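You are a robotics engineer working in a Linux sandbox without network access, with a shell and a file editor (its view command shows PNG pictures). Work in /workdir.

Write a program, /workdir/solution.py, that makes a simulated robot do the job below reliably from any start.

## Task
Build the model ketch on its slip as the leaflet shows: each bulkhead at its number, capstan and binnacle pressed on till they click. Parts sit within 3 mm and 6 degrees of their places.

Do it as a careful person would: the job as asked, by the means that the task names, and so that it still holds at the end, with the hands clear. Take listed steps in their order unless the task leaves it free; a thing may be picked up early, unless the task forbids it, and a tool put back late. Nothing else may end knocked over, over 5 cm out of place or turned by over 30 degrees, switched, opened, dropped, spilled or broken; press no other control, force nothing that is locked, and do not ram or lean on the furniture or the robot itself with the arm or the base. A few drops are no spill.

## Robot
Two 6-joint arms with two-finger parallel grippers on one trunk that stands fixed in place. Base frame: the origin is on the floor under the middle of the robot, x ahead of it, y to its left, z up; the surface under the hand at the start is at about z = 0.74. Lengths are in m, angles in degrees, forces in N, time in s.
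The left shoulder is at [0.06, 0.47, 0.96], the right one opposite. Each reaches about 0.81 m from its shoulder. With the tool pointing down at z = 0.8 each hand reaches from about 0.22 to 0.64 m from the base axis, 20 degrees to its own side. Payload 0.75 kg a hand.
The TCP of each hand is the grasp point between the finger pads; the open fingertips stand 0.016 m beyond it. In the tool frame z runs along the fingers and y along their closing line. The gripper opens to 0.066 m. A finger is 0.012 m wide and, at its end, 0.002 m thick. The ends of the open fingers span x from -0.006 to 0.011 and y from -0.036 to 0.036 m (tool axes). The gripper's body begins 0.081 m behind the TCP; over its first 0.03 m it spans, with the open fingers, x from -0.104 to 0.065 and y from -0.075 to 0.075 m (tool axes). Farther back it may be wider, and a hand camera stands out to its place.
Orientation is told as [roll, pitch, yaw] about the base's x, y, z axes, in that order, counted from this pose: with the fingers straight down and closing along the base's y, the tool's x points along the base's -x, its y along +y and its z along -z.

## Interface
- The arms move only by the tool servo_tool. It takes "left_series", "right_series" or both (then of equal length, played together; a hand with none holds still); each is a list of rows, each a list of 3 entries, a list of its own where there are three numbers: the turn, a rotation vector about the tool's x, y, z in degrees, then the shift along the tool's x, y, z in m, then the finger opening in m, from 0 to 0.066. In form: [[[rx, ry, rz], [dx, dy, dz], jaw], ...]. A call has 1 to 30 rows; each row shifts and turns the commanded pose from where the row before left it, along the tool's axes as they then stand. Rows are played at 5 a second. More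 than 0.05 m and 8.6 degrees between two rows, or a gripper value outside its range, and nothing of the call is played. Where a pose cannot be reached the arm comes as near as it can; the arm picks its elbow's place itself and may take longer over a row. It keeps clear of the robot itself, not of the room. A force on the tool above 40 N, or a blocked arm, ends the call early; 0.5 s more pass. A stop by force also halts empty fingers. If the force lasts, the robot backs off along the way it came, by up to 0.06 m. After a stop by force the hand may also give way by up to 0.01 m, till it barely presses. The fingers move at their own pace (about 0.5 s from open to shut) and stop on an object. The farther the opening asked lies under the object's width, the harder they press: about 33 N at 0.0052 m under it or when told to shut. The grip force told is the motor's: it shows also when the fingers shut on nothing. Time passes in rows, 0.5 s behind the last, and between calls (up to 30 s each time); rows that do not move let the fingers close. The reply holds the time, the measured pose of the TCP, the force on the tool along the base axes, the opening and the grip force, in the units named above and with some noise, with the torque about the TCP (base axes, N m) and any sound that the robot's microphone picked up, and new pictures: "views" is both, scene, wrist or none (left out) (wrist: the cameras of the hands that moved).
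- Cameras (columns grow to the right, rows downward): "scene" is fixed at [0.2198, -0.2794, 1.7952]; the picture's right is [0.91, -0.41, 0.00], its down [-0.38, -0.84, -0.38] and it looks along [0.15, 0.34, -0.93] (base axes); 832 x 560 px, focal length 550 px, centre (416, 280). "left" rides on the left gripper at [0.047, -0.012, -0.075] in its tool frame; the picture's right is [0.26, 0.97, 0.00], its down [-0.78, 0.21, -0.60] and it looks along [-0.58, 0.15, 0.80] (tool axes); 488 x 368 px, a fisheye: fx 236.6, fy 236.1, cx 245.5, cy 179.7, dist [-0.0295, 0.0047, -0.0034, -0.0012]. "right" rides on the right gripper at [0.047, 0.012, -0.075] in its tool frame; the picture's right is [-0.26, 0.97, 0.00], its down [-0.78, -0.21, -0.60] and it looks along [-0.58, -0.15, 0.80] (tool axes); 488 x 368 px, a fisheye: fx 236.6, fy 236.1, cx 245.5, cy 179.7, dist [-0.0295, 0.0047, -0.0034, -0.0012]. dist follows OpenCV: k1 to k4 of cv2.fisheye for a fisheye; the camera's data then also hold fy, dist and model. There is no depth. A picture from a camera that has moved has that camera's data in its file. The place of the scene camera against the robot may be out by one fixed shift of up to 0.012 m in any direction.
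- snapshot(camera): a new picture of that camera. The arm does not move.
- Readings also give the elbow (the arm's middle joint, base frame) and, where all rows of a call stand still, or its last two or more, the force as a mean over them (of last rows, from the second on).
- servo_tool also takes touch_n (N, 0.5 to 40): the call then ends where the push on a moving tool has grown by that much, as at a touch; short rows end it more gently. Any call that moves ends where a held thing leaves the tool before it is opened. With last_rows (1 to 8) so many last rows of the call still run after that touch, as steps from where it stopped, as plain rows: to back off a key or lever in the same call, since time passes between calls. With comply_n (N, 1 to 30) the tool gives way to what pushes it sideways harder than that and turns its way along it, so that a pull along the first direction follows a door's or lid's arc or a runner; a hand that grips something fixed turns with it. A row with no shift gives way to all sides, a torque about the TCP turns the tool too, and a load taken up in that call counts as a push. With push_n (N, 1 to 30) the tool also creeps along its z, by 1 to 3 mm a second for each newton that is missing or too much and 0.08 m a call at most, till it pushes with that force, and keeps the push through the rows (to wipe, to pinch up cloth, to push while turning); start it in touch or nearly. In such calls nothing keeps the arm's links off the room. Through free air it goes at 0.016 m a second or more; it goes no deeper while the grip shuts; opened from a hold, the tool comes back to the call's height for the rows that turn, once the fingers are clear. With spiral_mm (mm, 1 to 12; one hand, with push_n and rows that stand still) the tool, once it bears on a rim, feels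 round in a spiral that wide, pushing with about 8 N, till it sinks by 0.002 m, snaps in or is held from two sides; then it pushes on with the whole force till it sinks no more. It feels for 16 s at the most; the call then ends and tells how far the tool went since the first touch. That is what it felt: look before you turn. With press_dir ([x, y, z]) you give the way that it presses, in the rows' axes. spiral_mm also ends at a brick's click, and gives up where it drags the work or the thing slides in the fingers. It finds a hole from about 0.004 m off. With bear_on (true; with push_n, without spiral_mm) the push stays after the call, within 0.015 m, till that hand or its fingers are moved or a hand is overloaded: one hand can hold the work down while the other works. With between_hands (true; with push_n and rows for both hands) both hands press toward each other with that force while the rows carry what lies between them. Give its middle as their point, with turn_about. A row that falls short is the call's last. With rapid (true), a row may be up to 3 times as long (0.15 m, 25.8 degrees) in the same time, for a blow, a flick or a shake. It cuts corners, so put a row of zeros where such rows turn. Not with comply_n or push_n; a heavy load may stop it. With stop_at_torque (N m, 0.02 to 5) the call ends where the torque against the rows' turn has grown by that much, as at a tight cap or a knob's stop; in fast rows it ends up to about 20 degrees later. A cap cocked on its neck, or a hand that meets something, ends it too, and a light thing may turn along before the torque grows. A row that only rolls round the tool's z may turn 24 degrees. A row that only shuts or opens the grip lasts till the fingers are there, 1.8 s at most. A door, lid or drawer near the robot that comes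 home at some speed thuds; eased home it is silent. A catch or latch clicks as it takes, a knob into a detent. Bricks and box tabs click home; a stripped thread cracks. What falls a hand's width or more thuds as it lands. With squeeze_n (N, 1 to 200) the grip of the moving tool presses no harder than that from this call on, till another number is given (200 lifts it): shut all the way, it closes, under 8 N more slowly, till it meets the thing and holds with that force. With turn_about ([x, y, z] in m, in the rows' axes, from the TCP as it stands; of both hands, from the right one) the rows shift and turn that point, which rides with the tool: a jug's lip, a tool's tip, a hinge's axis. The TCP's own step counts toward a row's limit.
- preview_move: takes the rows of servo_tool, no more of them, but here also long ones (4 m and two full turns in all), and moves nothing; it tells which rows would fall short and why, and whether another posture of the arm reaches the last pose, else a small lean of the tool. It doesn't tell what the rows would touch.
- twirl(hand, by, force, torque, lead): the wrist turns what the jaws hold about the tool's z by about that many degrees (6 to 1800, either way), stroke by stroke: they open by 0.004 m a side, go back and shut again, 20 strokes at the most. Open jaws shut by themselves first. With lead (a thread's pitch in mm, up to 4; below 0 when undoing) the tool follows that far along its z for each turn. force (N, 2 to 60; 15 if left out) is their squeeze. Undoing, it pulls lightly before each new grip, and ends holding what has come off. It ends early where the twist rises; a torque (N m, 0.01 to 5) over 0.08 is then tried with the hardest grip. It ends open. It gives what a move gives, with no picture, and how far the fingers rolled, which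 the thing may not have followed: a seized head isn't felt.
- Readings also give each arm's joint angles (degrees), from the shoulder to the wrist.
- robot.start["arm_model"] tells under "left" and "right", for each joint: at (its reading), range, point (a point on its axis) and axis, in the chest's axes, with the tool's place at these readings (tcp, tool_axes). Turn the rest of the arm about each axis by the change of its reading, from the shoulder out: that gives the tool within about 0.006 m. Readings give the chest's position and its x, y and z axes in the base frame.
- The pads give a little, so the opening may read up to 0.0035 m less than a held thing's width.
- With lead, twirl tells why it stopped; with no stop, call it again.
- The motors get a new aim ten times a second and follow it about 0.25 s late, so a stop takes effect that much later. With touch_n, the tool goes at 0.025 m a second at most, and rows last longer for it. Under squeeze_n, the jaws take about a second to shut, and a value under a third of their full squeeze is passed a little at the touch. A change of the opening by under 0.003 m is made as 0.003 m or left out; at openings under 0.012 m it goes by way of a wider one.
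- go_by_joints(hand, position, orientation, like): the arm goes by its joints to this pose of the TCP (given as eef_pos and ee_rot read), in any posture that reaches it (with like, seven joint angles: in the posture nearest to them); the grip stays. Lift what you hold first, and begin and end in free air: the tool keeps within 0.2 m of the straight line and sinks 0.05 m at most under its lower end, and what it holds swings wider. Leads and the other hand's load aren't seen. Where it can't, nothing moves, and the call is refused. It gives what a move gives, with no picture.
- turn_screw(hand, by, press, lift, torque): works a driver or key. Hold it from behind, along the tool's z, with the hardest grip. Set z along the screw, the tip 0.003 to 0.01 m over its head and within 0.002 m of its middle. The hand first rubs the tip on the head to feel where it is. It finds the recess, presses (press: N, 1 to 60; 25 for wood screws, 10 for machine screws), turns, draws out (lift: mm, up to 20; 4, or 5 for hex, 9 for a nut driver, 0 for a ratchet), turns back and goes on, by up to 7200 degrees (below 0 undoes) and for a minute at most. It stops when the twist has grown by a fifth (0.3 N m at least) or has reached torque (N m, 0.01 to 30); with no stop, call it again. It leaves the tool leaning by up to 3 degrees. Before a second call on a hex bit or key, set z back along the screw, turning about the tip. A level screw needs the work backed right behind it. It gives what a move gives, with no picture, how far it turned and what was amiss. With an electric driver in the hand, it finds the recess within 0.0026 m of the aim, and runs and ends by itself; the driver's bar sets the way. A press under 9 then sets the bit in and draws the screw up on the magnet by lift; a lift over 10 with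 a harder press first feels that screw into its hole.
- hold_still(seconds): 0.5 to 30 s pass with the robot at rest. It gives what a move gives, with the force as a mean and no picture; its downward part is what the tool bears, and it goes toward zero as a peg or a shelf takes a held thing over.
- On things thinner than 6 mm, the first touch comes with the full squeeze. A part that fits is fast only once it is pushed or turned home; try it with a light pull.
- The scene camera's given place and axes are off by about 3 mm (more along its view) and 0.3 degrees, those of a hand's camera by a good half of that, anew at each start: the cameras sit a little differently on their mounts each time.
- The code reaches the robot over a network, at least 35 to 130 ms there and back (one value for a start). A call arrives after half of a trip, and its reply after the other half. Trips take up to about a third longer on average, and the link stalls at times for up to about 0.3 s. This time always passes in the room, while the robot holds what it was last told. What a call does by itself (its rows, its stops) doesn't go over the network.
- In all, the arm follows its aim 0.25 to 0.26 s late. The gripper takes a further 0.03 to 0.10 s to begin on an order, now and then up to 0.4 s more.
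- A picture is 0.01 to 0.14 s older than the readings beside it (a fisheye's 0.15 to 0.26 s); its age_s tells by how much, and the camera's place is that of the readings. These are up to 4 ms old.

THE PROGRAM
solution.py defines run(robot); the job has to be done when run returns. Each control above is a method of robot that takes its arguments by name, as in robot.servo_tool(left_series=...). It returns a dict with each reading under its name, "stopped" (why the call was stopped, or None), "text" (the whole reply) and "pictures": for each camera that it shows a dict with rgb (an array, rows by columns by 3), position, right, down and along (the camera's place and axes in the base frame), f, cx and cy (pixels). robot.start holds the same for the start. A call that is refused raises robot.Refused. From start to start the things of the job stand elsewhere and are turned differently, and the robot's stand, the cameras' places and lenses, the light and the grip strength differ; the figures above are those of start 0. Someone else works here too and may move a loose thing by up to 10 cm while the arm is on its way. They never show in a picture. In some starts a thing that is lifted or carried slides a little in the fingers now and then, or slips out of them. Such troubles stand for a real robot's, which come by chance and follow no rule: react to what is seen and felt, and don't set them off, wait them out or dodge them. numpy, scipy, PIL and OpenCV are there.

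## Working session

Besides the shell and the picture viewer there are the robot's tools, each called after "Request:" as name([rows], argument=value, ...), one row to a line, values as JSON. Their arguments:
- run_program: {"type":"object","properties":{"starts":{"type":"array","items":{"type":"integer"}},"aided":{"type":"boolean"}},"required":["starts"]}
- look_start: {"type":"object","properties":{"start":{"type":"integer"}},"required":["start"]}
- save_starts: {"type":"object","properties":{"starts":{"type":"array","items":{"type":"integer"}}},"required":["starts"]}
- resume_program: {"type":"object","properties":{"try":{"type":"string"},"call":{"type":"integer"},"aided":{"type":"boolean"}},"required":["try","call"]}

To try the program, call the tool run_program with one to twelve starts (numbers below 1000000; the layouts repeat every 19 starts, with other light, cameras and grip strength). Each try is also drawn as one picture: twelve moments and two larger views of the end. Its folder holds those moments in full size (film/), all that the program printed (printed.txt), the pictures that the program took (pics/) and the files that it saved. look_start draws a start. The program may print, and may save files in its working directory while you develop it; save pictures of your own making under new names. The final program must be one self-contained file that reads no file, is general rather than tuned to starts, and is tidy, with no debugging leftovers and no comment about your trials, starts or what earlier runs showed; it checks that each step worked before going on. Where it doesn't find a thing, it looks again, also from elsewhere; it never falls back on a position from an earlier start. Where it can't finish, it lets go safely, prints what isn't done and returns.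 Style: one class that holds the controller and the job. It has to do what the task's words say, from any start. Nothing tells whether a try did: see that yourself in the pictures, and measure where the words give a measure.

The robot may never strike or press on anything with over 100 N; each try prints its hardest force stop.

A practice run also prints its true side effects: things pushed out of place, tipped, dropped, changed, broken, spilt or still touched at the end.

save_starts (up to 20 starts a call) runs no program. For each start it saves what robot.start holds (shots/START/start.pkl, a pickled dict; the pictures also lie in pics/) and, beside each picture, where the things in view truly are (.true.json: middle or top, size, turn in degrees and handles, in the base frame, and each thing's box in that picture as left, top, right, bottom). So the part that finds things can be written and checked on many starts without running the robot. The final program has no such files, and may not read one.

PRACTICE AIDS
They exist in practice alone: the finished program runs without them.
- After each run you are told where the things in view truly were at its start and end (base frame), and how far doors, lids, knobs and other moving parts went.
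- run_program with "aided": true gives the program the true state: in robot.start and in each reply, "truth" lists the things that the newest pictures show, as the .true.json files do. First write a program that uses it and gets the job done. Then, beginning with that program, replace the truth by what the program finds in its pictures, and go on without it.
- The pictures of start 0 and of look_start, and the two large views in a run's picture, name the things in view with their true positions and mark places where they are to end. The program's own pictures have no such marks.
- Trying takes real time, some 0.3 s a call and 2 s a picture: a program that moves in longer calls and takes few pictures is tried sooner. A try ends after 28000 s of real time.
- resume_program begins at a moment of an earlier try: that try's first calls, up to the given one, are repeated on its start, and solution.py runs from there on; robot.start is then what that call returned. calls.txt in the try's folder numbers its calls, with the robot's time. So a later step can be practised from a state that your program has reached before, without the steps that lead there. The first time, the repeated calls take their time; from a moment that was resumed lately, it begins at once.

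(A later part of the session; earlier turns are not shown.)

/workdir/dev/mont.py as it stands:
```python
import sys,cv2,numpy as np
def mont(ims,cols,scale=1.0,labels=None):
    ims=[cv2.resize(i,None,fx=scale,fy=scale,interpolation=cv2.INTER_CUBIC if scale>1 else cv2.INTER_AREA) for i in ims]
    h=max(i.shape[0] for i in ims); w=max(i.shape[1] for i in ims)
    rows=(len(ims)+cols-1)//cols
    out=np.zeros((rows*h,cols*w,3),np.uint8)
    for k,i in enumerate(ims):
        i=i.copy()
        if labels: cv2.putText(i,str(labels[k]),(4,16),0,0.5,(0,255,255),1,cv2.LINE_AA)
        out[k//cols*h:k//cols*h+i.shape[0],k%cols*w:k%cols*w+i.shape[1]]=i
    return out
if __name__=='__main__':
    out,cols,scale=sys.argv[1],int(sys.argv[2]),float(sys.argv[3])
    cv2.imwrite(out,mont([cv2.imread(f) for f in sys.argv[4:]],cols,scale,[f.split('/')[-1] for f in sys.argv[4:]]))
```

```bash
cd /workdir; cat src/world.py src/find.py; cat dev/harness.py dev/m5.py dev/m8.py dev/lg.py dev/lg.sh
```

```text
SNAGS = 4


class KetchBuilder:
    """Builds the ketch: keeps an estimate of the arms, cameras and things, plans the moves and does the job."""

    def __init__(self, robot):
        self.robot = robot
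        self.cov = np.zeros((0, 0))
        self.nodes = []
        self.arms = {name: self.add_arm(name) for name in ('left', 'right')}
        self.read(robot.start)
        self.scene = self.add_node(name='scene', arm=None)
        self.put(self.scene, None, make_view(robot.start['pictures']['scene']).told, 8 * MM, 0.3 * DEG)
        self.things = {name: self.add_node(name=name, known=False, lost=True, touched=False, clicked=False, pressed=False,
                                           sights=(), tries=0, picks=0, snags=0, **kind)
                       for name, kind in make_kit().items()}
        self.bench, self.slip, self.rack, self.board, *self.parts = self.things.values()
        self.deck = self.things['deck']

    # ------------------------------------------------------------ the estimate
    # Cameras and things hang on an arm, on one another or on the room. One Kalman filter holds the errors of them all
    # and of the arms' joint readings, so every picture of a known thing also calibrates the arm that took it.

    def add_node(self, size=6, **fields):
        slots = np.arange(size) + len(self.cov)
        self.cov = np.pad(self.cov, (0, size))
        self.nodes.append(Record(slots=slots, parent=None, local=np.eye(4), **fields))
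        return self.nodes[-1]

    def add_arm(self, name):
        start = self.robot.start
        model, chest = start['arm_model'][name], np.array(start['chest position'])
        arm = self.add_node(12, name=name, shoulder=chest + model['point'][1], errors=np.zeros((2, 6)), q=None,
                            aim=None, synced=False, jaw=WIDEST, held=None, calibrated=False)
        self.cov[arm.slots, arm.slots] = np.r_[JOINT_OFFSETS, JOINT_WOBBLE] ** 2
        lens = make_view(start['pictures'][name])
        mount = inverse(read_pose(start[name + '_eef_pos'], start[name + '_ee_rot'])) @ lens.told
        arm.camera = self.add_node(name=name, arm=arm, lens=lens)
        self.put(arm.camera, arm, mount, 1.5 * MM, 0.2 * DEG)
        return arm

    def read(self, reply):
        """Take in the readings of a reply."""
        for name, arm in self.arms.items():
            self.set_joints(arm, read_pose(reply[name + '_eef_pos'], reply[name + '_ee_rot']))
            arm.width = reply[name + '_width']
            if arm.held and any(sound in reply['text'] for sound in ('snap', 'click')):
                arm.held.clicked = True
        self.reply = reply

    def set_joints(self, arm, tool):
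        """The part of a joint's error that depends on the posture is forgotten as the arm moves."""
        q = solve_joints(arm.shoulder, tool)
        kept = 1.0 if arm.q is None else np.exp(-np.linalg.norm(q - arm.q) / (60 * DEG))
        slots = arm.slots[6:]
        self.cov[slots] *= kept
        self.cov[:, slots] *= kept
        self.cov[slots, slots] += (1 - kept ** 2) * JOINT_WOBBLE ** 2
        arm.errors[1] *= kept
        arm.q = q

    @staticmethod
    def joints(arm):
        """The true joint angles."""
        return arm.q + arm.errors.sum(0)

    def place(self, node):
        if node is None:
            return np.eye(4)
        if hasattr(node, 'shoulder'):
            return arm_frames(node.shoulder, self.joints(node)).tool
        return self.place(node.parent) @ node.local

    def put(self, node, parent, local, shift, angle, pivot=None):
        """Start a node's estimate afresh; shift and angle are its standard deviations in the parent's axes."""
        node.parent, node.local, node.known, node.lost = parent, local, True, False
        self.cov[node.slots] = self.cov[:, node.slots] = 0
        self.loosen(node, shift, angle, pivot)

    def hang(self, node, parent, shift, angle):
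        """Hang a node on another parent, where it is."""
        self.put(node, parent, inverse(self.place(parent)) @ self.place(node), shift, angle)

    def loosen(self, node, shift, angle, pivot=None):
        """Allow that the node has shifted, and turned about a point of its parent; a round thing's spin never shows."""
        spread = swing(node.local, node.local[:3, 3] if pivot is None else pivot, shift, angle)
        if len(getattr(node, 'turns', ())) > 2:
            spread[3:] -= np.outer(node.local[:3, 2], node.local[:3, 2] @ spread[3:])
        self.cov[np.ix_(node.slots, node.slots)] += spread @ spread.T

    def motions(self, node, point):
        """How each of the filter's errors shifts and turns a point that rides on the node."""
        out = np.zeros((6, len(self.cov)))
        while node is not None:
            if hasattr(node, 'shoulder'):
                frames = arm_frames(node.shoulder, self.joints(node))
                out[:, node.slots] = np.tile(np.c_[np.cross(frames.axes, point - frames.points), frames.axes].T, 2)
            else:
                axes = self.place(node.parent)[:3, :3]
                out[:3, node.slots[:3]] = out[3:, node.slots[3:]] = axes
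                out[:3, node.slots[3:]] = np.cross(axes.T, point - self.place(node)[:3, 3]).T
            node = node.parent
        return out

    def correct(self, errors):
        for node in self.nodes:
            if hasattr(node, 'shoulder'):
                node.errors += errors[node.slots].reshape(2, 6)
            else:
                node.local = nudged(node.local, errors[node.slots])

    # ------------------------------------------------------------ looking

    def known(self, *but):
        return [thing for thing in self.things.values() if thing.known and not any(thing is other for other in but)]

    def shapes(self, *but):
        return [(thing.shape, self.place(thing)) for thing in self.known(self.bench, *but)]

    def set_screens(self, view):
        """Bring the view's pose up to date and note what the hands hide in it."""
        view.pose = self.place(view.camera)
        view.screens = [screen for arm in self.arms.values() for screen in self.screens(arm, own=arm is view.camera.arm)]

    def screens(self, arm, q=None, own=False):
        frames = arm_frames(arm.shoulder, self.joints(arm) if q is None else q)
        return [(hand_screen(round(arm.width, 3), own), frames.tool)] + [(FOREARM, frames.forearm)] * (not own)

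    def measure(self, view, thing, least=None):
        """Fit a thing to a picture and, if it fits, let the filter learn from it."""
        for final in (False, True):
            self.set_screens(view)
            prior = self.place(thing)
            motions = self.motions(thing, prior[:3, 3]) - self.motions(view.camera, prior[:3, 3])
            cov = motions @ self.cov @ motions.T + np.diag(MODEL_ERROR ** 2)
            fit = match_shape(view, thing.shape, prior, np.linalg.cholesky(cov), self.shapes(thing))
            fit.good = fit.count >= 15 and fit.share >= (least or thing.least)
            if not fit.good:
                return fit
            gain, step = self.cov @ motions.T @ np.linalg.inv(cov), difference(fit.pose, prior)
            self.correct(gain @ step)
            if final or np.linalg.norm(step[3:]) < 1.5 * DEG:
                self.cov -= gain @ (cov - fit.cov) @ gain.T
                self.cov = (self.cov + self.cov.T) / 2
                self.set_screens(view)
                return fit

    def snap(self, camera):
        view = make_view(self.robot.snapshot(camera=camera.name)['pictures'][camera.name])
        view.camera = camera
        return view

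    def observe(self, view, *things):
        """Measure things and what they stand on; tells for each whether it was seen (None: out of sight)."""
        links = []
        for thing in things:
            line = []
            while thing is not None and not hasattr(thing, 'shoulder'):
                line, thing = [thing] + line, thing.parent
            links += [link for link in line if not any(link is other for other in links)]
        fits = {thing.name: self.measure(view, thing) for thing in links}
        return {name: True if fit.good else False if fit.count >= 30 else None for name, fit in fits.items()}

    # ------------------------------------------------------------ finding things

    def overview(self, choice=0):
        """A picture of the scene camera with the arms swung out of its way; a later choice swings them elsewhere."""
        points = grid_points(np.arange(0.22, 0.65, 0.03), np.arange(-0.55, 0.6, 0.03), [TABLE])
        postures = [REST] + [UPRIGHT + np.r_[waist, 0, 0, 0, 0, 0] * DEG for waist in (-30, -60, -90)]
        eye = Record(pose=self.place(self.scene), screens=[])
        for arm in self.arms.values():
            free = [in_sight(eye, points, self.screens(arm, q)).mean() + 0.04 * q[0] for q in postures]
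            q = postures[np.argsort(free)[-1 - choice]]
            if not arm.held and np.abs(self.joints(arm) - q).max() > 8 * DEG:
                self.travel(arm, q)
        view = self.snap(self.scene)
        self.set_screens(view)
        return view

    def look(self, point, things=(), sights=(), ranges=(0.15, 0.2), arms=None):
        """A picture of a place from the nearest free hand that can take one."""
        arms = arms or sorted(self.arms.values(), key=lambda arm: np.linalg.norm(arm.shoulder - point))
        for ranges, arm in product((ranges, (0.24, 0.29, 0.35, 0.42)), arms):
            q = None if arm.held else self.viewpoint(arm, point, things, sights, ranges)
            if q is not None:
                arm.jaw = WIDEST
                self.travel(arm, q)
                view = self.snap(arm.camera)
                view.sight = self.sight(arm.camera, point)
                self.set_screens(view)
                self.observe(view, *self.landmarks(point))
                return view
        raise RuntimeError('no camera has a place to look from')

    def landmarks(self, point):
        """The bases near a point, the nearest first."""
        bases = [(np.linalg.norm(self.middle(base) - point), base) for base in (self.slip, self.rack, self.board) if not base.lost]
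        return [base for distance, base in sorted(bases, key=lambda pair: pair[0]) if distance < 0.33]

    def find(self, thing, views=()):
        """Search for a thing until it is measured again: in the pictures at hand, then in new ones from more and more places."""
        locate = self.locate_bench if thing is self.bench else self.locate_part if thing.host else self.locate_base
        places = [self.middle(thing)[:2]] * thing.known + [(0.4, y) for y in (-0.4, -0.15, 0.15, 0.4)]
        looks = [partial(self.look, np.r_[place, TABLE + 0.03], ranges=(0.26, 0.32)) for place in places if self.arms['left'].calibrated]
        thing.refuted = []
        for look in [None] * bool(views) + [self.overview, *looks, partial(self.overview, 1)]:
            try:
                if locate(thing, *([look()] if look else views)):
                    return
            except RuntimeError as trouble:
                print(f'looking for the {thing.name}: {trouble}')
                thing.lost = True
        raise LookupError(f'the {thing.name} is nowhere to be seen')

    def locate_bench(self, bench, view):
        """The bench stands square in front of the robot."""
        spread = play_of((0.025, 0.07, 0), Z * 0.5 * DEG)
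        fits = [seek_shape(view, bench.shape, flat_pose(x, 0.05, TABLE, 0), spread) for x in np.arange(0.55, 0.81, 0.05)]
        scores = coat_scores([view], bench.coats, np.array([fit.pose for fit in fits]))
        fit = fits[np.argmax(scores + [fit.merit for fit in fits])]
        if fit.share > 0.3:
            self.put(bench, None, fit.pose, (0.015, 0.015, 0.3 * MM), (0.05 * DEG, 0.05 * DEG, DEG))
            self.measure(view, bench, 0.3)
        return not bench.lost

    def bench_points(self, view, height):
        """Points at a height over that part of the bench where the view can show loose things."""
        points = grid_points(np.arange(0.1, 0.85, 0.004), np.arange(-0.65, 0.7, 0.004), [TABLE + height])
        x, y, _ = apply(inverse(self.place(self.bench)), points).T
        near = np.linalg.norm(points - view.pose[:3, 3], axis=1) < (0.45 if view.fisheye else 2)
        return points[(-0.4 < x) & (x < np.where(np.abs(y) < 0.27, -0.05, 0.08)) & (np.abs(y) < 0.595) & near]

    def key_spots(self, views, thing, key, points, count):
        taken = [apply(self.place(other), c.corners) for other in self.known(thing, self.bench) if not other.lost
                 for c in other.coats if alike(c.colour, key.colour)]
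        return spots(views, key, points, taken, count) if len(points) else []

    def level_pose(self, view, thing, height):
        """Where one picture shows a big thing that stands level at a height over the bench, or None."""
        seeds = [np.array(poses_at(point, key, [np.eye(3)], 36)) for key in thing.coats if key.key
                 for point in self.key_spots([view], thing, key, self.bench_points(view, height + key.centre[2]),
                                             90 if key.size > 0.1 else 6)]
        if not seeds:
            return None
        poses = np.array([poses[coat_scores([view], thing.coats, poses).argmax()] for poses in seeds])
        poses, _ = climb([view], thing, poses, play_of((0.012, 0.012, 0), Z * 4 * DEG), len(poses))
        poses = poses[distinct(thing, poses, 0.02, 8 * DEG)[:6]]
        poses = poses if thing.twin is None else np.r_[poses, poses[:3] @ thing.twin]
        others = self.shapes(self.root(thing), *self.riders(self.root(thing)))
        fits = [seek_shape(view, thing.shape, T, play_of((0.012, 0.012, 2 * MM), Z * 2.5 * DEG), others, 2) for T in poses]
        scores = coat_scores([view], thing.coats, np.array([fit.pose for fit in fits]))
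        best = np.argmax(scores + [fit.merit for fit in fits])
        return fits[best].pose if fits[best].share > 0.45 and scores[best] > 0.4 else None

    def locate_base(self, base, view):
        """A slip that is hidden under its deck is found by the deck. A rack keeps its way round."""
        guide = self.deck if self.deck.parent is base else base
        offset = inverse(self.place(base)) @ self.place(guide)
        T = self.level_pose(view, guide, offset[2, 3])
        if T is None:
            return False
        T = T @ inverse(offset)
        yaw = yaw_of(T) + np.pi * (base is self.rack and T[:3, 0] @ base.local[:3, 0] < 0)
        self.put(base, None, flat_pose(*T[:2, 3], TABLE, yaw), (0.015, 0.015, 0.3 * MM), (0.1 * DEG, 0.1 * DEG, 2 * DEG))
        self.observe(view, guide)
        return not self.arms['left'].calibrated or self.verify(guide)

    def guess_usual(self, view, part):
        """Suppose a part to be in its store, in its seat or lying level, if the picture suggests it."""
        base = self.things[part.store[0]] if part.store else None
        others = [other.local[:3, 3] for other in self.known(part) if other.parent is base and not other.lost]
< truncated lines 275-287 >
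...rt)
        return T is not None

    def verify(self, thing):
        """Measure a thing from two sides; it counts as lost unless it shows."""
        sights, seen = [], []
        for _ in range(2):
            view = self.look(self.middle(thing), [thing], sights)
            sights.append(view.sight)
            seen.append(self.shows(view, thing))
        thing.lost = seen.count(True) <= seen.count(False)
        return not thing.lost

    def shows(self, view, thing):
        """Whether a picture shows a thing's edges and colours where it is supposed to be (None: out of sight)."""
        seen = self.observe(view, thing)[thing.name]
        return seen and bool(thing.host is None or coat_scores([view], thing.coats, self.place(thing)[None])[0] > 0.15)

    def likely_places(self, view, part):
        """Where a picture suggests that a part lies, as (score, view, key, pose); parts are laid out on their board."""
        found, others, keys = [], self.shapes(part), [key for key in part.coats if key.key]
        for key in keys:
            for point in self.key_spots([view], part, key, self.bench_points(view, 0.018), 10):
                poses = np.array(poses_at(point, key, part.stances[:, :3, :3], 16))
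                poses, scores = climb([view], part, poses, play_of((3 * MM, 3 * MM, 0), Z * 10 * DEG), 4)
                around = project(view, point + grid_points(*[np.linspace(-1, 1, 12) * (key.size + 0.025)] * 2, [0]))
                clutter = np.max([sample(colour_map(view, colour), around) for colour in (key.colour, 'yellow')], 0).mean()
                covered = not in_sight(view, np.array([[*point[:2], TABLE + 0.01]]), others)[0]
                astray = (np.abs(apply(inverse(self.place(self.board)), point)[:2]) > (0.21, 0.2)).any()
                doubt = 1.5 * max(clutter - (key.size / (key.size + 0.025)) ** 2 / 4, 0) + 0.3 * covered
                if scores[0] - doubt > 0.2:
                    uppermost = max(keys, key=lambda key: key.area * np.maximum(key.normals @ poses[0, 2, :3], 0).mean())
                    found.append((scores[0] - doubt - 0.5 * (astray and not part.touched), view, uppermost, poses[0]))
        return found

    def locate_part(self, part, *views):
        if self.guess_usual(views[0], part) and self.verify(part):
            return True
        places = [place for view in views for place in self.likely_places(view, part)]
        for _, view, key, T in sorted(places, key=lambda place: -place[0])[:2 + len(views)]:
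            point = apply(T, key.centre)
            if sum(np.linalg.norm(point - other) < 0.02 for other in part.refuted) < 2:
                part.refuted.append(point)
                if self.examine(view, part, key, T):
                    return True
        part.known = False
        return False

    def examine(self, first, part, key, T):
        """Look from two sides at what a first picture suggested, and fit the part there in any attitude."""
        point, views = apply(T, key.centre), []
        back = unit(first.pose[:3, 3] - point)
        around = grid_points(*[np.arange(-0.018, 0.019, 0.003)] * 2, [0])
        for heights in (np.arange(-0.018, 0.13 if part.touched else 0.03, 0.003), np.arange(-0.018, 0.019, 0.003)):
            self.put(part, None, shifted(T, point - apply(T, key.centre)), 0.01, 10 * DEG)
            part.lost = True
            views.append(self.look(point, [part], [view.sight for view in views]))
            points = (point + around[:, None] + np.outer(heights, back / back[2])).reshape(-1, 3)
            found = self.key_spots([first, *views][-2:], part, key, points[points[:, 2] > TABLE], 1)
            if not found:
                return False
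            point = found[0]
        fit = any_attitude(views, part, key, point, self.shapes(part))
        if fit.share > 0.33 and fit.score > 0.35:
            self.put(part, None, fit.pose, 2 * MM, 4 * DEG)
            part.lost = not self.measure(views[1], part, max(0.4, 1 - 1.2 * fit.share)).good
        return not part.lost

    def survey(self):
        """Find everything, and calibrate each arm by looking at the two bases nearest to it."""
        bases, views = [self.slip, self.board, self.rack], [self.overview()]
        for base in [self.bench] + bases:
            self.find(base, views)
        for part in self.parts:
            self.guess_usual(views[0], part)
        for arm in self.arms.values():
            for base in sorted(bases, key=lambda base: np.linalg.norm(self.middle(base) - arm.shoulder))[1::-1]:
                sights = []
                for _ in range(2):
                    view = self.look(self.middle(base), [base], sights, (0.2, 0.26), [arm])
                    self.observe(view, *self.riders(base))
                    sights.append(view.sight)
                    views += [view] * (base is self.board)
            arm.calibrated = True
        for part in self.parts:
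            if part.lost:
                with suppress(LookupError):
                    self.find(part, views)

    @staticmethod
    def root(thing):
        """What a thing stands on in the end, short of the bench."""
        while thing.parent is not None and not hasattr(thing.parent, 'shoulder'):
            thing = thing.parent
        return thing


import pickle, time, traceback
np.set_printoptions(precision=1, suppress=True, linewidth=200)
WID={50:1,80:2,98:3,106:4,102:5,90:6,70:7}
def tkey(t):
    n=t['name']
    if n=='bulkhead': return 'bulkhead %d'%WID[round(t['size'][1]*1000)]
    return {'keel building slip':'slip','ship deck':'deck','ship cabin':'cabin','bulkhead board':'rack','ship fittings board':'board','ketch leaflet':'leaflet'}.get(n,n)
class Spy:
    def __init__(s,robot): s.r=robot; s.start=robot.start; s.Refused=robot.Refused; s.n=0; s.T={}; s.eat(robot.start); s.dev=None
    def eat(s,rep):
        for t in rep.get('truth',None) or []: s.T[tkey(t)]=t
    def __getattr__(s,name):
        f=getattr(s.r,name)
        def call(**kw):
            rep=f(**kw); s.n+=1; s.eat(rep)
            extra=[l for l in rep['text'].split('\n') if l and not l.startswith(('left_','right_','chest','time_s')) and 'joints allow' not in l] if name!='snapshot' else []
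            if extra or rep.get('stopped'): s.dev.note('REPLY',name,rep.get('stopped'),extra)
            return rep
        return call
class Dev(KetchBuilder):
    def __init__(s,robot):
        s.f=open('log.txt','w'); s.g=open('steps.txt','w'); s.shots=[]; s.t0=time.time(); spy=Spy(robot); spy.dev=s
        if RESUME:
            s.robot=spy; spy.n,st=pickle.load(open(RESUME,'rb')); vars(s).update(st)
            for n,k in make_kit().items():
                vars(s.things[n]).update(k)
                for f in('pressed','snags','picks'): vars(s.things[n]).setdefault(f,0)
        else: super().__init__(spy)
    def note(s,*a,file=None):
        print('[%d]'%s.robot.n,*['%.2f'%x if isinstance(x,float) else x for x in a],file=file or s.f,flush=True)
        if not file: s.note(*a,file=s.g)
    def snap(s,camera):
        v=super().snap(camera); v.n=s.robot.n; v.fits={}
        v.truth=dict(s.robot.T); s.shots.append(dict(n=v.n,cam=camera.name,view=v))
        if len(s.shots)>4: x=s.shots[-5]; x['view']=Record(**{k:w for k,w in vars(x['view']).items() if k not in('smooth','screens','camera','maps','tones','free')})
        return v
    def measure(s,view,thing,*a,**k):
        before=s.place(thing)
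        fit=super().measure(view,thing,*a,**k); d=difference(fit.pose,before)
        s.note('   see',view.camera.name,thing.name,'%.2f/%d'%(fit.share,fit.count),'ok' if fit.good else 'BAD','%.1fmm %.1fdeg'%(np.linalg.norm(d[:3])/MM,np.linalg.norm(d[3:])/DEG),file=s.g)
        if hasattr(view,'fits'):
            view.fits[thing.name]=(fit.pose,fit.share,fit.count); view.poses={t.name:s.place(t) for t in s.known()}
            view.hands={n:(a.width,s.place(a),a.held and a.held.name) for n,a in s.arms.items()}; view.pose=s.place(view.camera)
        return fit
    def step_down(s,arm,node,goal,step,*a,**k):
        super().step_down(arm,node,goal,step,*a,**k); d=difference(s.place(node),goal)
        s.note('      step',d[:3]/MM,d[3:]/DEG,'lag %.1f'%(s.lag(arm)/MM),'F',s.reply[arm.name+'_wrist_force'],'w %.1f'%(arm.width/MM),file=s.g)
    def taus(s,arm):
        fr=arm_frames(arm.shoulder,arm.q); F=np.array(s.reply[arm.name+'_wrist_force']); M=np.array(s.reply[arm.name+'_wrist_torque'])
        return np.cross(fr.axes,fr.tool[:3,3]-fr.points)@F+fr.axes@M
    def play(s,arm,aims,*a,**k):
        try: super().play(arm,aims,*a,**k)
        finally:
            if VERBOSE: s.note('        play',len(aims),'q',' '.join('%.2f'%x for x in arm.q/DEG),'lead',' '.join('%.2f'%x for x in (solve_joints(arm.shoulder,arm.aim)-arm.q)/DEG),'tau',' '.join('%.2f'%x for x in s.taus(arm)),file=s.g)
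    def press(s,arm,tool,force):
        super().press(arm,tool,force); d=difference(s.place(arm),tool)
        s.note('      press',d[:3]/MM,d[3:]/DEG,'lag %.1f'%(s.lag(arm)/MM),'F',s.reply[arm.name+'_wrist_force'],'w %.1f'%(arm.width/MM),file=s.g)
    def travel(s,arm,goal):
        s.note('travel',arm.name,brief(goal),file=s.g)
        try: super().travel(arm,goal)
        except RuntimeError as e:
            if 'no free' in str(e): s.stuck=(arm.name,goal); s.checkpoint('stuck%d'%s.robot.n)
            raise
    def true_err(s,thing):
        t=s.robot.T.get(thing.name)
        return '' if t is None else ((s.middle(thing)-t['centre'])/MM).round(1)
    def find(s,thing,*a):
        t=time.process_time(); super().find(thing,*a); s.note('found',thing.name,brief(s.place(thing)),s.true_err(thing),'%.0fs'%(time.process_time()-t))
    def feel_in(s,arm,part,goal):
        n=s.robot.n; r=super().feel_in(arm,part,goal); d=difference(s.place(part),goal); s.note('feel',r,s.robot.n-n,d[:3]/MM,'q3 %.0f'%(arm.q[2]/DEG)); return r
    def mount(s,part):
        s.checkpoint(part.name); ok=super().mount(part)
        m=s.misfit(part); s.note('MOUNTED' if ok else 'FAILED',part.name,m[:3]/MM,m[3:]/DEG,'sim %.0f cpu %.0f'%(s.reply['time_s'],time.process_time())); return ok
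    def advance(s,part):
        try: super().advance(part)
        except Exception as e: s.note('TROUBLE',repr(e)); raise
    def checkpoint(s,tag):
        st={k:v for k,v in vars(s).items() if k not in('robot','f','g','shots','t0')}; st['reply']={k:v for k,v in s.reply.items() if k!='pictures'}
        pickle.dump((s.robot.n,st),open('cp_%s.pkl'%tag.replace(' ',''),'wb')); s.note('== checkpoint',tag)
    def save(s):
        out=[]
        for x in s.shots:
            v=x['view']; out.append({k:getattr(v,k) for k in vars(v) if k not in('smooth','screens','camera','maps','tones','free')}|dict(cam=x['cam']))
        pickle.dump(out,open('shots.pkl','wb')); pickle.dump(s.robot.T,open('truth.pkl','wb')); s.note('calls',s.robot.n,'pictures',len(out),'sim %.0f'%s.reply['time_s'],'real %.0f'%(time.time()-s.t0),'cpu %.0f'%time.process_time())
    def from_truth(s):
        for a in s.arms.values(): s.rest(a)
        v=s.snap(s.scene); T=s.robot.T
        flat=((2*MM,2*MM,.3*MM),(.1*DEG,.1*DEG,1*DEG))
        fp=lambda t,z,dy=0: flat_pose(*t['centre'][:2],z,(t['yaw']+dy)*DEG)
        s.put(s.slip,None,fp(T['slip'],TABLE),*flat); s.put(s.rack,None,fp(T['bulkhead 5'],TABLE),*flat)
        s.put(s.board,None,fp(T['deck'],TABLE)@pose((.002,-.048,0)),*flat)
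        for k,n in enumerate([3,6,1,5,7,2,4]): s.put(s.things['bulkhead %d'%n],s.rack,pose((RACK_PLACES[k]*MM,0,MAT*MM)),(.3*MM,1*MM,.2*MM),(.3*DEG,.5*DEG,.3*DEG))
        s.put(s.things['deck'],None,fp(T['deck'],.748)@pose((.003,0,0)),*flat)
        for n in('short mast','tall mast','cabin','dinghy','capstan','binnacle'):
            t=T[n]; P=fp(t,t['foot_top_z'][0])
            if n=='binnacle' and t['tilt']>60: P=pose(t['centre'],turn(X*90*DEG))@pose((0,0,-.016))
            s.put(s.things[n],None,P,(1.5*MM,1.5*MM,.5*MM),(.5*DEG,.5*DEG,2*DEG))
        s.put(s.bench,None,flat_pose(*(s.place(s.board)[:2,3]+(.187,.333)),TABLE,0),(.02,.02,.3*MM),(.05*DEG,.05*DEG,1*DEG))
        for b in(s.slip,s.rack,s.board,s.bench): s.measure(v,b,.3)
def brief(x):
    if isinstance(x,Record): return getattr(x,'name','rec')
    if isinstance(x,np.ndarray): return '(%.3f %.3f %.3f y%.0f t%.0f)'%(*x[:3,3],yaw_of(x)/DEG,np.arccos(min(abs(x[2,2]),1))/DEG) if x.shape==(4,4) else 'arr'
    if isinstance(x,(tuple,list)): return '['+' '.join(map(brief,x[:4]))+']' if not(x and isinstance(x[0],list)) else 'list'
    return '%.2f'%x if isinstance(x,float) else 'fn' if callable(x) else str(x)
def traced(name,short):
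    def f(s,*a,**k):
        t=time.process_time(); n=s.robot.n
        if not name.startswith('plan'): s.note(name,*map(brief,a),file=None if short else s.g)
        r=getattr(KetchBuilder,name)(s,*a,**k)
        if name.startswith('plan'): s.note(name,*map(brief,a),'->',brief(r),'%.1fs'%(time.process_time()-t),file=None if short else s.g)
        return r
    if hasattr(KetchBuilder,name): setattr(Dev,name,f)
for n in('plan_carry','plan_pick','plan_stand','plan_relay','drag','put_down','examine','verify','hand_over','plan_detour','push_again','set_aside'): traced(n,True)
for n in('take','fit','look','overview','close_in','see_held','push_home','let_go','check_seat','withdraw','plan_fit','recover'): traced(n,False)
RESUME=None
VERBOSE=False
def run(robot):
    d=Dev(robot)
    try: main(d)
    except Exception: d.note(traceback.format_exc())
    d.save(); print('\n'*3000)
def main(d):
    if not RESUME:
        d.survey(); d.note('SURVEY sim %.0f'%d.reply['time_s'],[a.errors[0]/DEG for a in d.arms.values()])
    else: d.read(d.robot.start)
    for p in d.parts:
        if (p.lost or not d.seated(p)) and not d.mount(p): break
    for a in d.arms.values(): d.rest(a)
def main(d):
    if not RESUME:
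        d.survey(); d.note('SURVEY sim %.0f'%d.reply['time_s'],[a.errors[0]/DEG for a in d.arms.values()]); d.checkpoint('survey')
    else: d.read(d.robot.start)
    for p in d.parts[7:]:
        if (p.lost or not d.seated(p)) and not d.mount(p): break
    for a in d.arms.values(): d.rest(a)
import pickle,numpy as np,cv2,sys
def shots(run):
    L=pickle.load(open(f'/workdir/runs/{run}/log.pkl','rb'));out=[];last=None
    for t,r,c in L:
        if 'time_s' in r: last=r
        if t!='start' and r.get('pictures'):
            for cam,p in r['pictures'].items(): out.append(dict(tag=t,cam=cam,pic=p,rep=last,cmd=c))
    return out
# compact log: lg.sh run start...
r=$1; shift
for s in "$@"; do echo "== $s"; grep -v "checkpoint\|found \(bench\|slip\|rack\|board\)\|plan_carry\|plan_relay\|plan_detour\|plan_stand\|^\[[0-9]*\] verify\|^  \|^$" /workdir/runs/${r}_start$s/log.txt | sed -n '/SURVEY\|Traceback/,$p' | sed "s/  */ /g; s/\[ /[/g; s/RuntimeError//; s/bulkhead /b/g; s/REPLY servo_tool None//; s/\[array.*//; s/ cpu.*//" | cut -c1-110 | awk '/feel True/{next} /MOUNTED/{sub(/\] \[.*\] sim/,"] ")} {printf "%s | ", $0} END{print ""}'; done
```

```bash
cd /workdir; sh dev/lg.sh 027 2 | cut -c1-3000; grep -n "tall mast" runs/027_start2/steps.txt | head -40; cat dev/tools.py | head -130
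```

```text
== 2
[40] SURVEY sim 136  | [40] drag slip (0.292 0.025 0.740 y87 t0) | [94] MOUNTED deck [-0.2 0.3 0.6]  234 | [134] push_again None capstan | [150]  ['heard: snap'] | [156] MOUNTED capstan [-0.1 -0. 0.3]  343 | [156] plan_pick binnacle -> [[right 1 81 (0.001 0.001 -0.001 y-8 t7)] 3.31] 1.4s | [166] hand_over right binnacle (0.386 0.011 1.067 y-76 t31) 8 15 | [202]  ['heard: snap'] | [208] MOUNTED binnacle [0.1 -0. 0.1]  438 | [246] MOUNTED cabin [-0.1 0. -0.2]  498 | [246] plan_pick dinghy -> [[right 1 90 (0.001 -0.001 -0.001 y8 t5)] 3.72] 0.2s | [256] TROUBLE ('the fingers missed the dinghy') | [261] examine rec dinghy rec (0.309 -0.393 0.766 y83 t0) | [265] found dinghy (0.309 -0.395 0.749 y78 t2) [-0.2 -1.4 1.2] 4s | [303] MOUNTED dinghy [-0.1 -0.4 1. ]  605 | [347] MOUNTED short mast [-0. 0. 0.2]  666 | [377] feel False 6 [2.3 -0.7 33.5] q3 75 | [395] feel False 6 [2.9 2.1 34. ] q3 74 | [398] TROUBLE ('the tall mast did not go in') | [419] feel False 7 [1.6 0.3 33.1] q3 74 | [439] feel False 7 [2.5 1. 31.9] q3 73 | [442] TROUBLE ('the tall mast did not go in') | [464] feel False 7 [1.2 -1.1 31.9] q3 74 | [483] feel False 7 [0.3 1.6 31.7] q3 72 | [486] TROUBLE ('the tall mast did not go in') | [516] feel False 7 [-0.6 2.4 32.4] q3 71 | [535] feel False 7 [0.1 6. 32.2] q3 70 | [536] TROUBLE ('the tall mast did not go in') | [536] set_aside right | [536] TROUBLE LookupError('no place to put down the tall mast') | [536] set_aside right | [536] TROUBLE LookupError('no place to put down the tall mast') | [536] FAILED tall mast [-1.5 2.1 40.4] [0.1 0.8 0. ] sim 912 | [538] calls 538 pictures 111 sim 930 real 1273 | 
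58:[20]    see right tall mast 0.94/25 ok 0.3mm 0.3deg
64:[23]    see right tall mast 0.82/68 ok 1.3mm 0.4deg
532:[347] == checkpoint tall mast
533:[347] plan_carry tall mast -> [[right 11 16] 1.16] 0.9s
534:[347] take right tall mast 11 16
537:[350]    see right tall mast 0.66/90 ok 0.3mm 0.5deg
542:[357] plan_fit right tall mast -> (0.000 0.000 0.000 y-158 t0) 0.0s
543:[357] fit right tall mast (0.000 0.000 0.000 y-158 t0)
550:[361] see_held right tall mast [rec rec]
551:[361]    see left tall mast 0.90/117 ok 4.8mm 1.0deg
552:[361]    see right tall mast 0.48/41 ok 1.0mm 0.2deg
553:[361] plan_fit right tall mast -> (0.000 0.000 0.000 y-158 t0) 0.0s
554:[361] close_in right tall mast (0.295 0.075 0.796 y-70 t0) 0.04
566:[371] see_held right tall mast [rec rec]
567:[371]    see left tall mast 0.85/122 ok 0.7mm 0.1deg
568:[371]    see right tall mast 0.48/40 ok 0.3mm 0.0deg
578:[380] see_held right tall mast [rec rec]
579:[380]    see left tall mast 0.80/117 ok 1.1mm 0.4deg
580:[380]    see right tall mast 0.54/42 ok 0.5mm 0.2deg
581:[380] plan_fit right tall mast -> (0.000 0.000 0.000 y-158 t0) 0.0s
582:[380] close_in right tall mast (0.295 0.075 0.796 y-70 t0) 0.04
593:[389] see_held right tall mast [rec rec]
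594:[389]    see left tall mast 0.83/124 ok 1.1mm 0.1deg
595:[389]    see right tall mast 0.49/43 ok 0.4mm 0.1deg
605:[398] see_held right tall mast [rec rec]
606:[398]    see left tall mast 0.82/113 ok 2.6mm 0.8deg
607:[398]    see right tall mast 0.36/45 BAD 0.5mm 0.3deg
608:[398] plan_fit right tall mast -> (0.000 0.000 0.000 y-158 t0) 0.0s
609:[398] TROUBLE RuntimeError('the tall mast did not go in')
611:[398] plan_fit right tall mast -> (0.000 0.000 0.000 y-158 t0) 0.0s
612:[398] fit right tall mast (0.000 0.000 0.000 y-158 t0)
620:[403] see_held right tall mast [rec rec]
621:[403]    see left tall mast 0.72/52 ok 7.5mm 2.6deg
622:[403]    see right tall mast 0.44/49 ok 0.6mm 0.3deg
623:[403] plan_fit right tall mast -> (0.000 0.000 0.000 y-158 t0) 0.0s
624:[403] close_in right tall mast (0.296 0.074 0.796 y-70 t0) 0.04
635:[412] see_held right tall mast [rec rec]
636:[412]    see left tall mast 0.71/92 ok 0.5mm 0.1deg
637:[412]    see right tall mast 0.51/46 ok 0.2mm 0.0deg
648:[422] see_held right tall mast [rec rec]
import sys,pickle,json,time
sys.path[:0]=['/workdir/src','/workdir/dev']
from lib import *
from mont import mont
from lg import shots
np.set_printoptions(precision=3,suppress=True,linewidth=170)
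def rectify(view,T,u,v,level,axes=(X,Y,Z),res=5,grid=10):
    """T: object pose in camera frame; u,v ranges in mm; v runs upward"""
    uu,vv=np.meshgrid(np.arange(u[0],u[1],1/res),np.arange(v[1],v[0],-1/res))
    P=(uu[...,None]*axes[0]+vv[...,None]*axes[1]+level*axes[2])*MM
    px=project(view,apply(T,P)).astype(np.float32)
    im=cv2.remap(view.rgb[:,:,::-1],px,None,cv2.INTER_CUBIC)
    return im
def gridify(im,u,v,res,grid=10):
    im=np.ascontiguousarray(im.astype(np.uint8));o=im.copy()
    for a in range(int(np.ceil(u[0]/grid))*grid,int(u[1]),grid):
        x=int(round((a-u[0])*res));cv2.line(o,(x,0),(x,im.shape[0]),(255,255,0),1)
    for a in range(int(np.ceil(v[0]/grid))*grid,int(v[1]),grid):
        y=int(round((v[1]-a)*res));cv2.line(o,(0,y),(im.shape[1],y),(255,255,0),1)
    im=cv2.addWeighted(im,.7,o,.3,0)
    for a in range(int(np.ceil(u[0]/grid))*grid,int(u[1]),grid):
        cv2.putText(im,str(a),(int((a-u[0])*res)+1,12),0,.38,(255,0,255),1,cv2.LINE_AA)
    for a in range(int(np.ceil(v[0]/grid))*grid,int(v[1]),grid):
        cv2.putText(im,str(a),(1,int((v[1]-a)*res)-1),0,.38,(255,0,255),1,cv2.LINE_AA)
    return im
def overlay(view,items,scale=2,crop=None,spacing=3.0):
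    im=cv2.resize(view.rgb[:,:,::-1],None,fx=scale,fy=scale,interpolation=cv2.INTER_CUBIC)
    for k,(sh,T) in enumerate(items):
        e=edge_points(view,sh,T,[o for j,o in enumerate(items) if j!=k],spacing=spacing,apart=0)
        for p in e.pixels:
            cv2.circle(im,tuple(((p+.5)*scale*16-8).astype(int)),16,[(0,255,0),(255,0,255),(255,255,0),(0,0,255)][k%4],-1,cv2.LINE_AA,4)
    if crop is not None:
        x0,y0,x1,y1=[int(c*scale) for c in crop]; im=im[max(y0,0):y1,max(x0,0):x1]
    return im
def bundle(make,par,obs,free,iters=4,reach=2,verbose=True,spacing=3.0,fixpose=False):
    """obs: list of Record(view,pose[,others]); make(par)->shape; per-view free pose; shared shape parameters"""
    for it in range(iters):
        sh=make(par);alt=[make({**par,k:par[k]+0.02}) for k in free]
        H=np.eye(len(free))/3.0**2;g=np.zeros(len(free));back=[];res=[]
        for o in obs:
            v=o.view;T=o.pose
            e=edge_points(v,sh,T,getattr(o,'others',()),spacing,apart=min(3.0,1.1*spacing))
            if len(e.points)<8: back.append(None);continue
            off,w=find_edges(v,e.pixels,e.normal,reach);w=w/(1+(off/(0.25*reach))**2)**2
            seen=apply(T,e.points);Jp=edge_rows(v,T,e.points,e.normal);G=Jp[:,:3]
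            pt=lambda s:s.a[e.edge]+e.share[:,None]*(s.b-s.a)[e.edge]
            Js=np.stack([np.sum(((pt(a)-e.points)@T[:3,:3].T)*G,1)/0.02 for a in alt],1) if free else np.zeros((len(w),0))
            A=Jp.T@(Jp*w[:,None])+np.diag([1e4]*3+[1e2]*3)*(1e9 if fixpose else 1);B=Jp.T@(Js*w[:,None]);b=Jp.T@(w*off)
            if hasattr(o,'prior'): W=np.diag(.5**2/o.sigma**2);A=A+W;b=b+W@difference(o.prior,T)
            Ai=np.linalg.inv(A);H+=Js.T@(Js*w[:,None])-B.T@Ai@B;g+=Js.T@(w*off)-B.T@Ai@b;back.append((Ai,B,b));res.append(off[w>0.1])
        d=np.linalg.solve(H,g)
        for k,x in zip(free,d): par[k]+=x
        for o,bk in zip(obs,back):
            if bk: o.pose=nudged(o.pose,bk[0]@(bk[2]-bk[1]@d))
    res=np.concatenate(res)
    if verbose: print('rms %.3f n %d'%(res.std(),len(res)),' '.join('%s=%.2f(%.2f)'%(k,par[k],s*.3) for k,s in zip(free,np.sqrt(np.diag(np.linalg.inv(H))))))
    return par
# finger mask from the per-pixel maximum over many pictures
def still_mask(S):
    m=np.percentile(np.array([s['pic']['rgb'].max(2) for s in S]),85,axis=0)<105
    return m
from kin import rpy,fk,ik,qread
def finger_screen(w):
    ps=[]
    for s in(-1,1):
        for pts in ([(x,y,h) for h,xs,ys in((-21,(-4,8),(-1,3)),(0,(-12,11),(0,11)),(30,(-26,17),(2,27)),(48,(-31,19),(3,31))) for x in xs for y in ys],
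                    [(x,y,h) for h,xs in((29,(10,18)),(38,(10,28)),(50,(10,28)),(58,(10,23))) for x in xs for y in(3,31)],
                    [(x,y,h) for x in(-28,23) for y in(4,32) for h in(46,80)]):
            ps.append(screen([(x,s*(y+w/2/MM),-h) for x,y,h in pts]))
    ps.append(screen([(x,y,-h) for x in(-38,25) for y in(-76,76) for h in(69,100)]))
    return join(*ps)
def hand_view(s):
    v=make_view(s['pic']);h=s['cam'];r=s['rep']
    v.tool=inverse(v.pose)@pose(r[h+'_eef_pos'],rpy(*r[h+'_ee_rot']));v.w=r[h+'_width']
    v.screens=[(finger_screen(v.w),v.tool)]
    return v
def show_mask(v):
    px=np.stack(np.meshgrid(np.arange(488),np.arange(368)),-1).reshape(-1,2)
    sh,T=v.screens[0];B=inverse(T)
    m=hidden(sh,B[:3,3],apply(B,pixel_rays(v,px)*.5)).reshape(368,488)
    im=v.rgb[:,:,::-1].copy();im[m&(cv2.erode(m.astype(np.uint8),np.ones((3,3)))==0)]=(0,255,0);return im
CAL={('005_start7','left'):([1.94,-0.824,0.262,-4.808,0.376,2.711],[0.92,0.256,1.525,0.176,0.021,0.124])}
def calibrated(run,s):
    v=hand_view(s);h=s['cam'];d=pickle.load(open(f'/workdir/runs/{run}/log.pkl','rb'))[0][1];am=d['arm_model'][h]
    M=inverse(pose(np.array(am['tcp'])+[0,0,.96],np.array(am['tool_axes'])))@make_view(d['pictures'][h]).told
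    t=v.told@inverse(M);v.q=ik(h,t[:3,3],t[:3,:3]);v.M=M
    if (run,h) in CAL:
        o,m=map(np.array,CAL[run,h]);v.pose=pose(*fk(h,v.q+o*DEG))@nudged(M,np.r_[m[:3]*MM,m[3:]*DEG])
    return v
class Replay:
    def __init__(s,run): s.start=pickle.load(open(f'/workdir/runs/{run}/log.pkl','rb'))[0][1]
def replay_view(K,s):
    K.read(s['rep']);cam=K.scene if s['cam']=='scene' else K.arms[s['cam']].camera
    v=K.take_view(cam,s['pic']);K.set_screens(v);return v
KIT=None
def load(run,start='*'):
    import glob
    global KIT
    KIT=KIT or make_kit()
    out=[]
    for s in pickle.load(open(glob.glob(f'/workdir/runs/{run:03d}_start{start}')[0]+'/shots.pkl','rb')):
        v=Record(**s); v.smooth=cv2.GaussianBlur(v.rgb.astype(np.float32),(0,0),.6)
        v.maps={}
        if run<=15 and hasattr(v,'poses'): v.poses={k:v.pose@T for k,T in v.poses.items()}; v.hands={k:(w,v.pose@T,h) for k,(w,T,h) in v.hands.items()}
        v.screens=[(hand_screen(round(w,3),n==v.cam),T) for n,(w,T,_) in getattr(v,'hands',{}).items()]; out.append(v)
    return out
def show(v,names,size=200,scale=3,dots=True,centre=None):
    items=[(KIT[n]['shape'],v.poses[n]) for n in names if n in v.poses]
    n=centre or names[0]; c=project(v,apply(v.poses[n],KIT[n]['solid'].centre)); h,w=v.rgb.shape[:2]
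    x0=int(np.clip(c[0]-size/2,0,w-size)); y0=int(np.clip(c[1]-size/2,0,h-size))
    im=overlay(v,items if dots else [],scale,(x0,y0,x0+size,y0+size)).copy(); cv2.putText(im,f'{v.n} {v.cam}',(4,14),0,.5,(0,255,255),1,cv2.LINE_AA); return im
def grid(ims,cols,path):
    h=max(i.shape[0] for i in ims); w=max(i.shape[1] for i in ims); rows=-(-len(ims)//cols); o=np.zeros((rows*h,cols*w,3),np.uint8)
    for k,i in enumerate(ims): o[k//cols*h:k//cols*h+i.shape[0],k%cols*w:k%cols*w+i.shape[1]]=i
    cv2.imwrite(path,o)
def restore(path):
    K=KetchBuilder.__new__(KetchBuilder); n,st=pickle.load(open(path,'rb')); vars(K).update(st)
    for nm,k in make_kit().items():
        vars(K.things[nm]).update(k)
        for f in('pressed','snags','picks'): vars(K.things[nm]).setdefault(f,0)
    return K
```

```bash
cd /workdir; sed -n 554,606p runs/027_start2/steps.txt | cut -c1-150; cd dev; cat c31.py; python3 c31.py 27 "2:370:tall_mast:300" "2:371:tall_mast:300" "2:379:tall_mast:300" "2:397:tall_mast:300"
```

```text
[361] close_in right tall mast (0.295 0.075 0.796 y-70 t0) 0.04
[363]       step [ 0.3  0.2 53.9] [-0.1  0.1  0.3] lag 1.8 F [1.9, 0.1, 3.9] w 6.7
[364]       step [ 1.5 -0.8 50.5] [-0.2 -0.2  0.4] lag 1.9 F [2.9, 2.3, 4.1] w 6.7
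[365]       step [ 0.2 -0.5 46.5] [-0.2 -0.2  0.4] lag 1.4 F [1.7, 1.4, 5.5] w 6.7
[366]       step [ 0.  -0.7 43. ] [-0.2 -0.1  0.4] lag 1.4 F [2.4, 1.8, 4.9] w 6.7
[367]       step [ 0.3 -0.6 40.2] [-0.2 -0.   0.4] lag 1.2 F [1.8, 1.8, 4.4] w 6.7
[368]       step [-0.6  0.2 38. ] [-0.2 -0.1  0.4] lag 1.5 F [1.5, 1.4, 4.8] w 6.7
[369]       step [-0.9  0.1 36.9] [-0.2 -0.   0.4] lag 0.9 F [0.7, 0.5, 3.6] w 6.7
[371]    see left slip 0.68/69 ok 0.5mm 0.0deg
[371]    see left deck 0.72/211 ok 0.4mm 0.0deg
[371]    see right slip 0.59/16 ok 0.3mm 0.0deg
[371]    see right deck 0.00/0 BAD 0.0mm 0.0deg
[371] see_held right tall mast [rec rec]
[371]    see left tall mast 0.85/122 ok 0.7mm 0.1deg
[371]    see right tall mast 0.48/40 ok 0.3mm 0.0deg
[372]       step [-1.3  1.2 35.7] [0.1 0.  0.6] lag 1.0 F [1.4, 2.0, 5.9] w 6.7
[373]       step [-1.9  1.8 34.2] [0.3 0.2 0.6] lag 2.0 F [4.7, 4.8, 6.7] w 6.7
[374]       step [-2.   3.1 34.2] [0.8 0.4 0.5] lag 4.5 F [6.7, 8.0, 10.1] w 6.7
[375]       step [-2.1  3.9 34.2] [1.  0.6 0.4] lag 6.9 F [7.2, 9.8, 10.7] w 6.7
[377] feel False 6 [ 2.3 -0.7 33.5] q3 75
[380]    see left slip 0.68/67 ok 0.2mm 0.0deg
[380]    see left deck 0.66/215 ok 0.5mm 0.0deg
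[380]    see right slip 0.66/12 BAD 0.3mm 0.1deg
[380]    see right deck 0.00/0 BAD 0.0mm 0.0deg
[380] see_held right tall mast [rec rec]
[380]    see left tall mast 0.80/117 ok 1.1mm 0.4deg
[380]    see right tall mast 0.54/42 ok 0.5mm 0.2deg
[380] plan_fit right tall mast -> (0.000 0.000 0.000 y-158 t0) 0.0s
[380] close_in right tall mast (0.295 0.075 0.796 y-70 t0) 0.04
[382]       step [ 0.3 -1.  52.6] [-0.1 -0.   0.2] lag 0.6 F [3.9, 3.5, 4.8] w 7.0
[383]       step [-0.7 -0.2 50. ] [ 0.  -0.   0.2] lag 1.4 F [2.5, 2.1, 4.4] w 7.0
[384]       step [ 0.5 -0.5 46.3] [ 0.  -0.1  0.3] lag 1.2 F [2.8, 2.2, 4.5] w 7.0
[385]       step [-0.7  0.6 42.7] [ 0.  -0.1  0.3] lag 1.1 F [2.5, 2.4, 5.3] w 7.0
[386]       step [-1.1 -0.1 40.2] [ 0.  -0.1  0.4] lag 1.1 F [2.9, 2.1, 5.3] w 7.0
[387]       step [-1.1 -0.7 36. ] [-0.2  0.   0.5] lag -0.6 F [0.4, -0.4, 4.3] w 7.0
[389]    see left slip 0.69/84 ok 0.5mm 0.1deg
[389]    see left deck 0.65/208 ok 0.2mm 0.0deg
[389]    see right slip 0.70/18 ok 0.4mm 0.1deg
[389]    see right deck 0.00/0 BAD 0.0mm 0.0deg
[389] see_held right tall mast [rec rec]
[389]    see left tall mast 0.83/124 ok 1.1mm 0.1deg
[389]    see right tall mast 0.49/43 ok 0.4mm 0.1deg
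[390]       step [-1.9  0.8 34.7] [0.1 0.3 0.5] lag 0.5 F [0.0, -0.7, 4.1] w 7.0
[391]       step [-1.7  1.6 34.7] [0.3 0.3 0.4] lag 3.1 F [-1.3, -2.0, 5.0] w 7.0
[392]       step [-0.4  2.8 34.5] [0.7 0.3 0.5] lag 5.5 F [0.3, 2.2, 8.0] w 7.0
[393]       step [ 0.5  3.8 34.3] [1.1 0.4 0.3] lag 7.8 F [3.7, 4.7, 9.5] w 7.0
[395] feel False 6 [ 2.9  2.1 34. ] q3 74
[398]    see left slip 0.68/74 ok 0.2mm 0.0deg
[398]    see left deck 0.71/212 ok 0.2mm 0.0deg
[398]    see right slip 0.47/13 BAD 0.2mm 0.0deg
[398]    see right deck 0.00/0 BAD 0.0mm 0.0deg
[398] see_held right tall mast [rec rec]
[398]    see left tall mast 0.82/113 ok 2.6mm 0.8deg
from tools import *
# c31 run start:n:name:size ...
ims=[]; L={}
for a in sys.argv[2:]:
    st,n,name,size=a.split(':'); name=name.replace('_',' '); V=L.setdefault(st,load(int(sys.argv[1]),st)); v=min((v for v in V if hasattr(v,'poses')),key=lambda v:abs(v.n-int(n)))
    if name in v.fits: v.poses[name]=v.fits[name][0]
    ims.append(cv2.resize(show(v,[name],int(size),3),(450,450),interpolation=cv2.INTER_AREA))
grid(ims,3,'/workdir/v/a.png')
```

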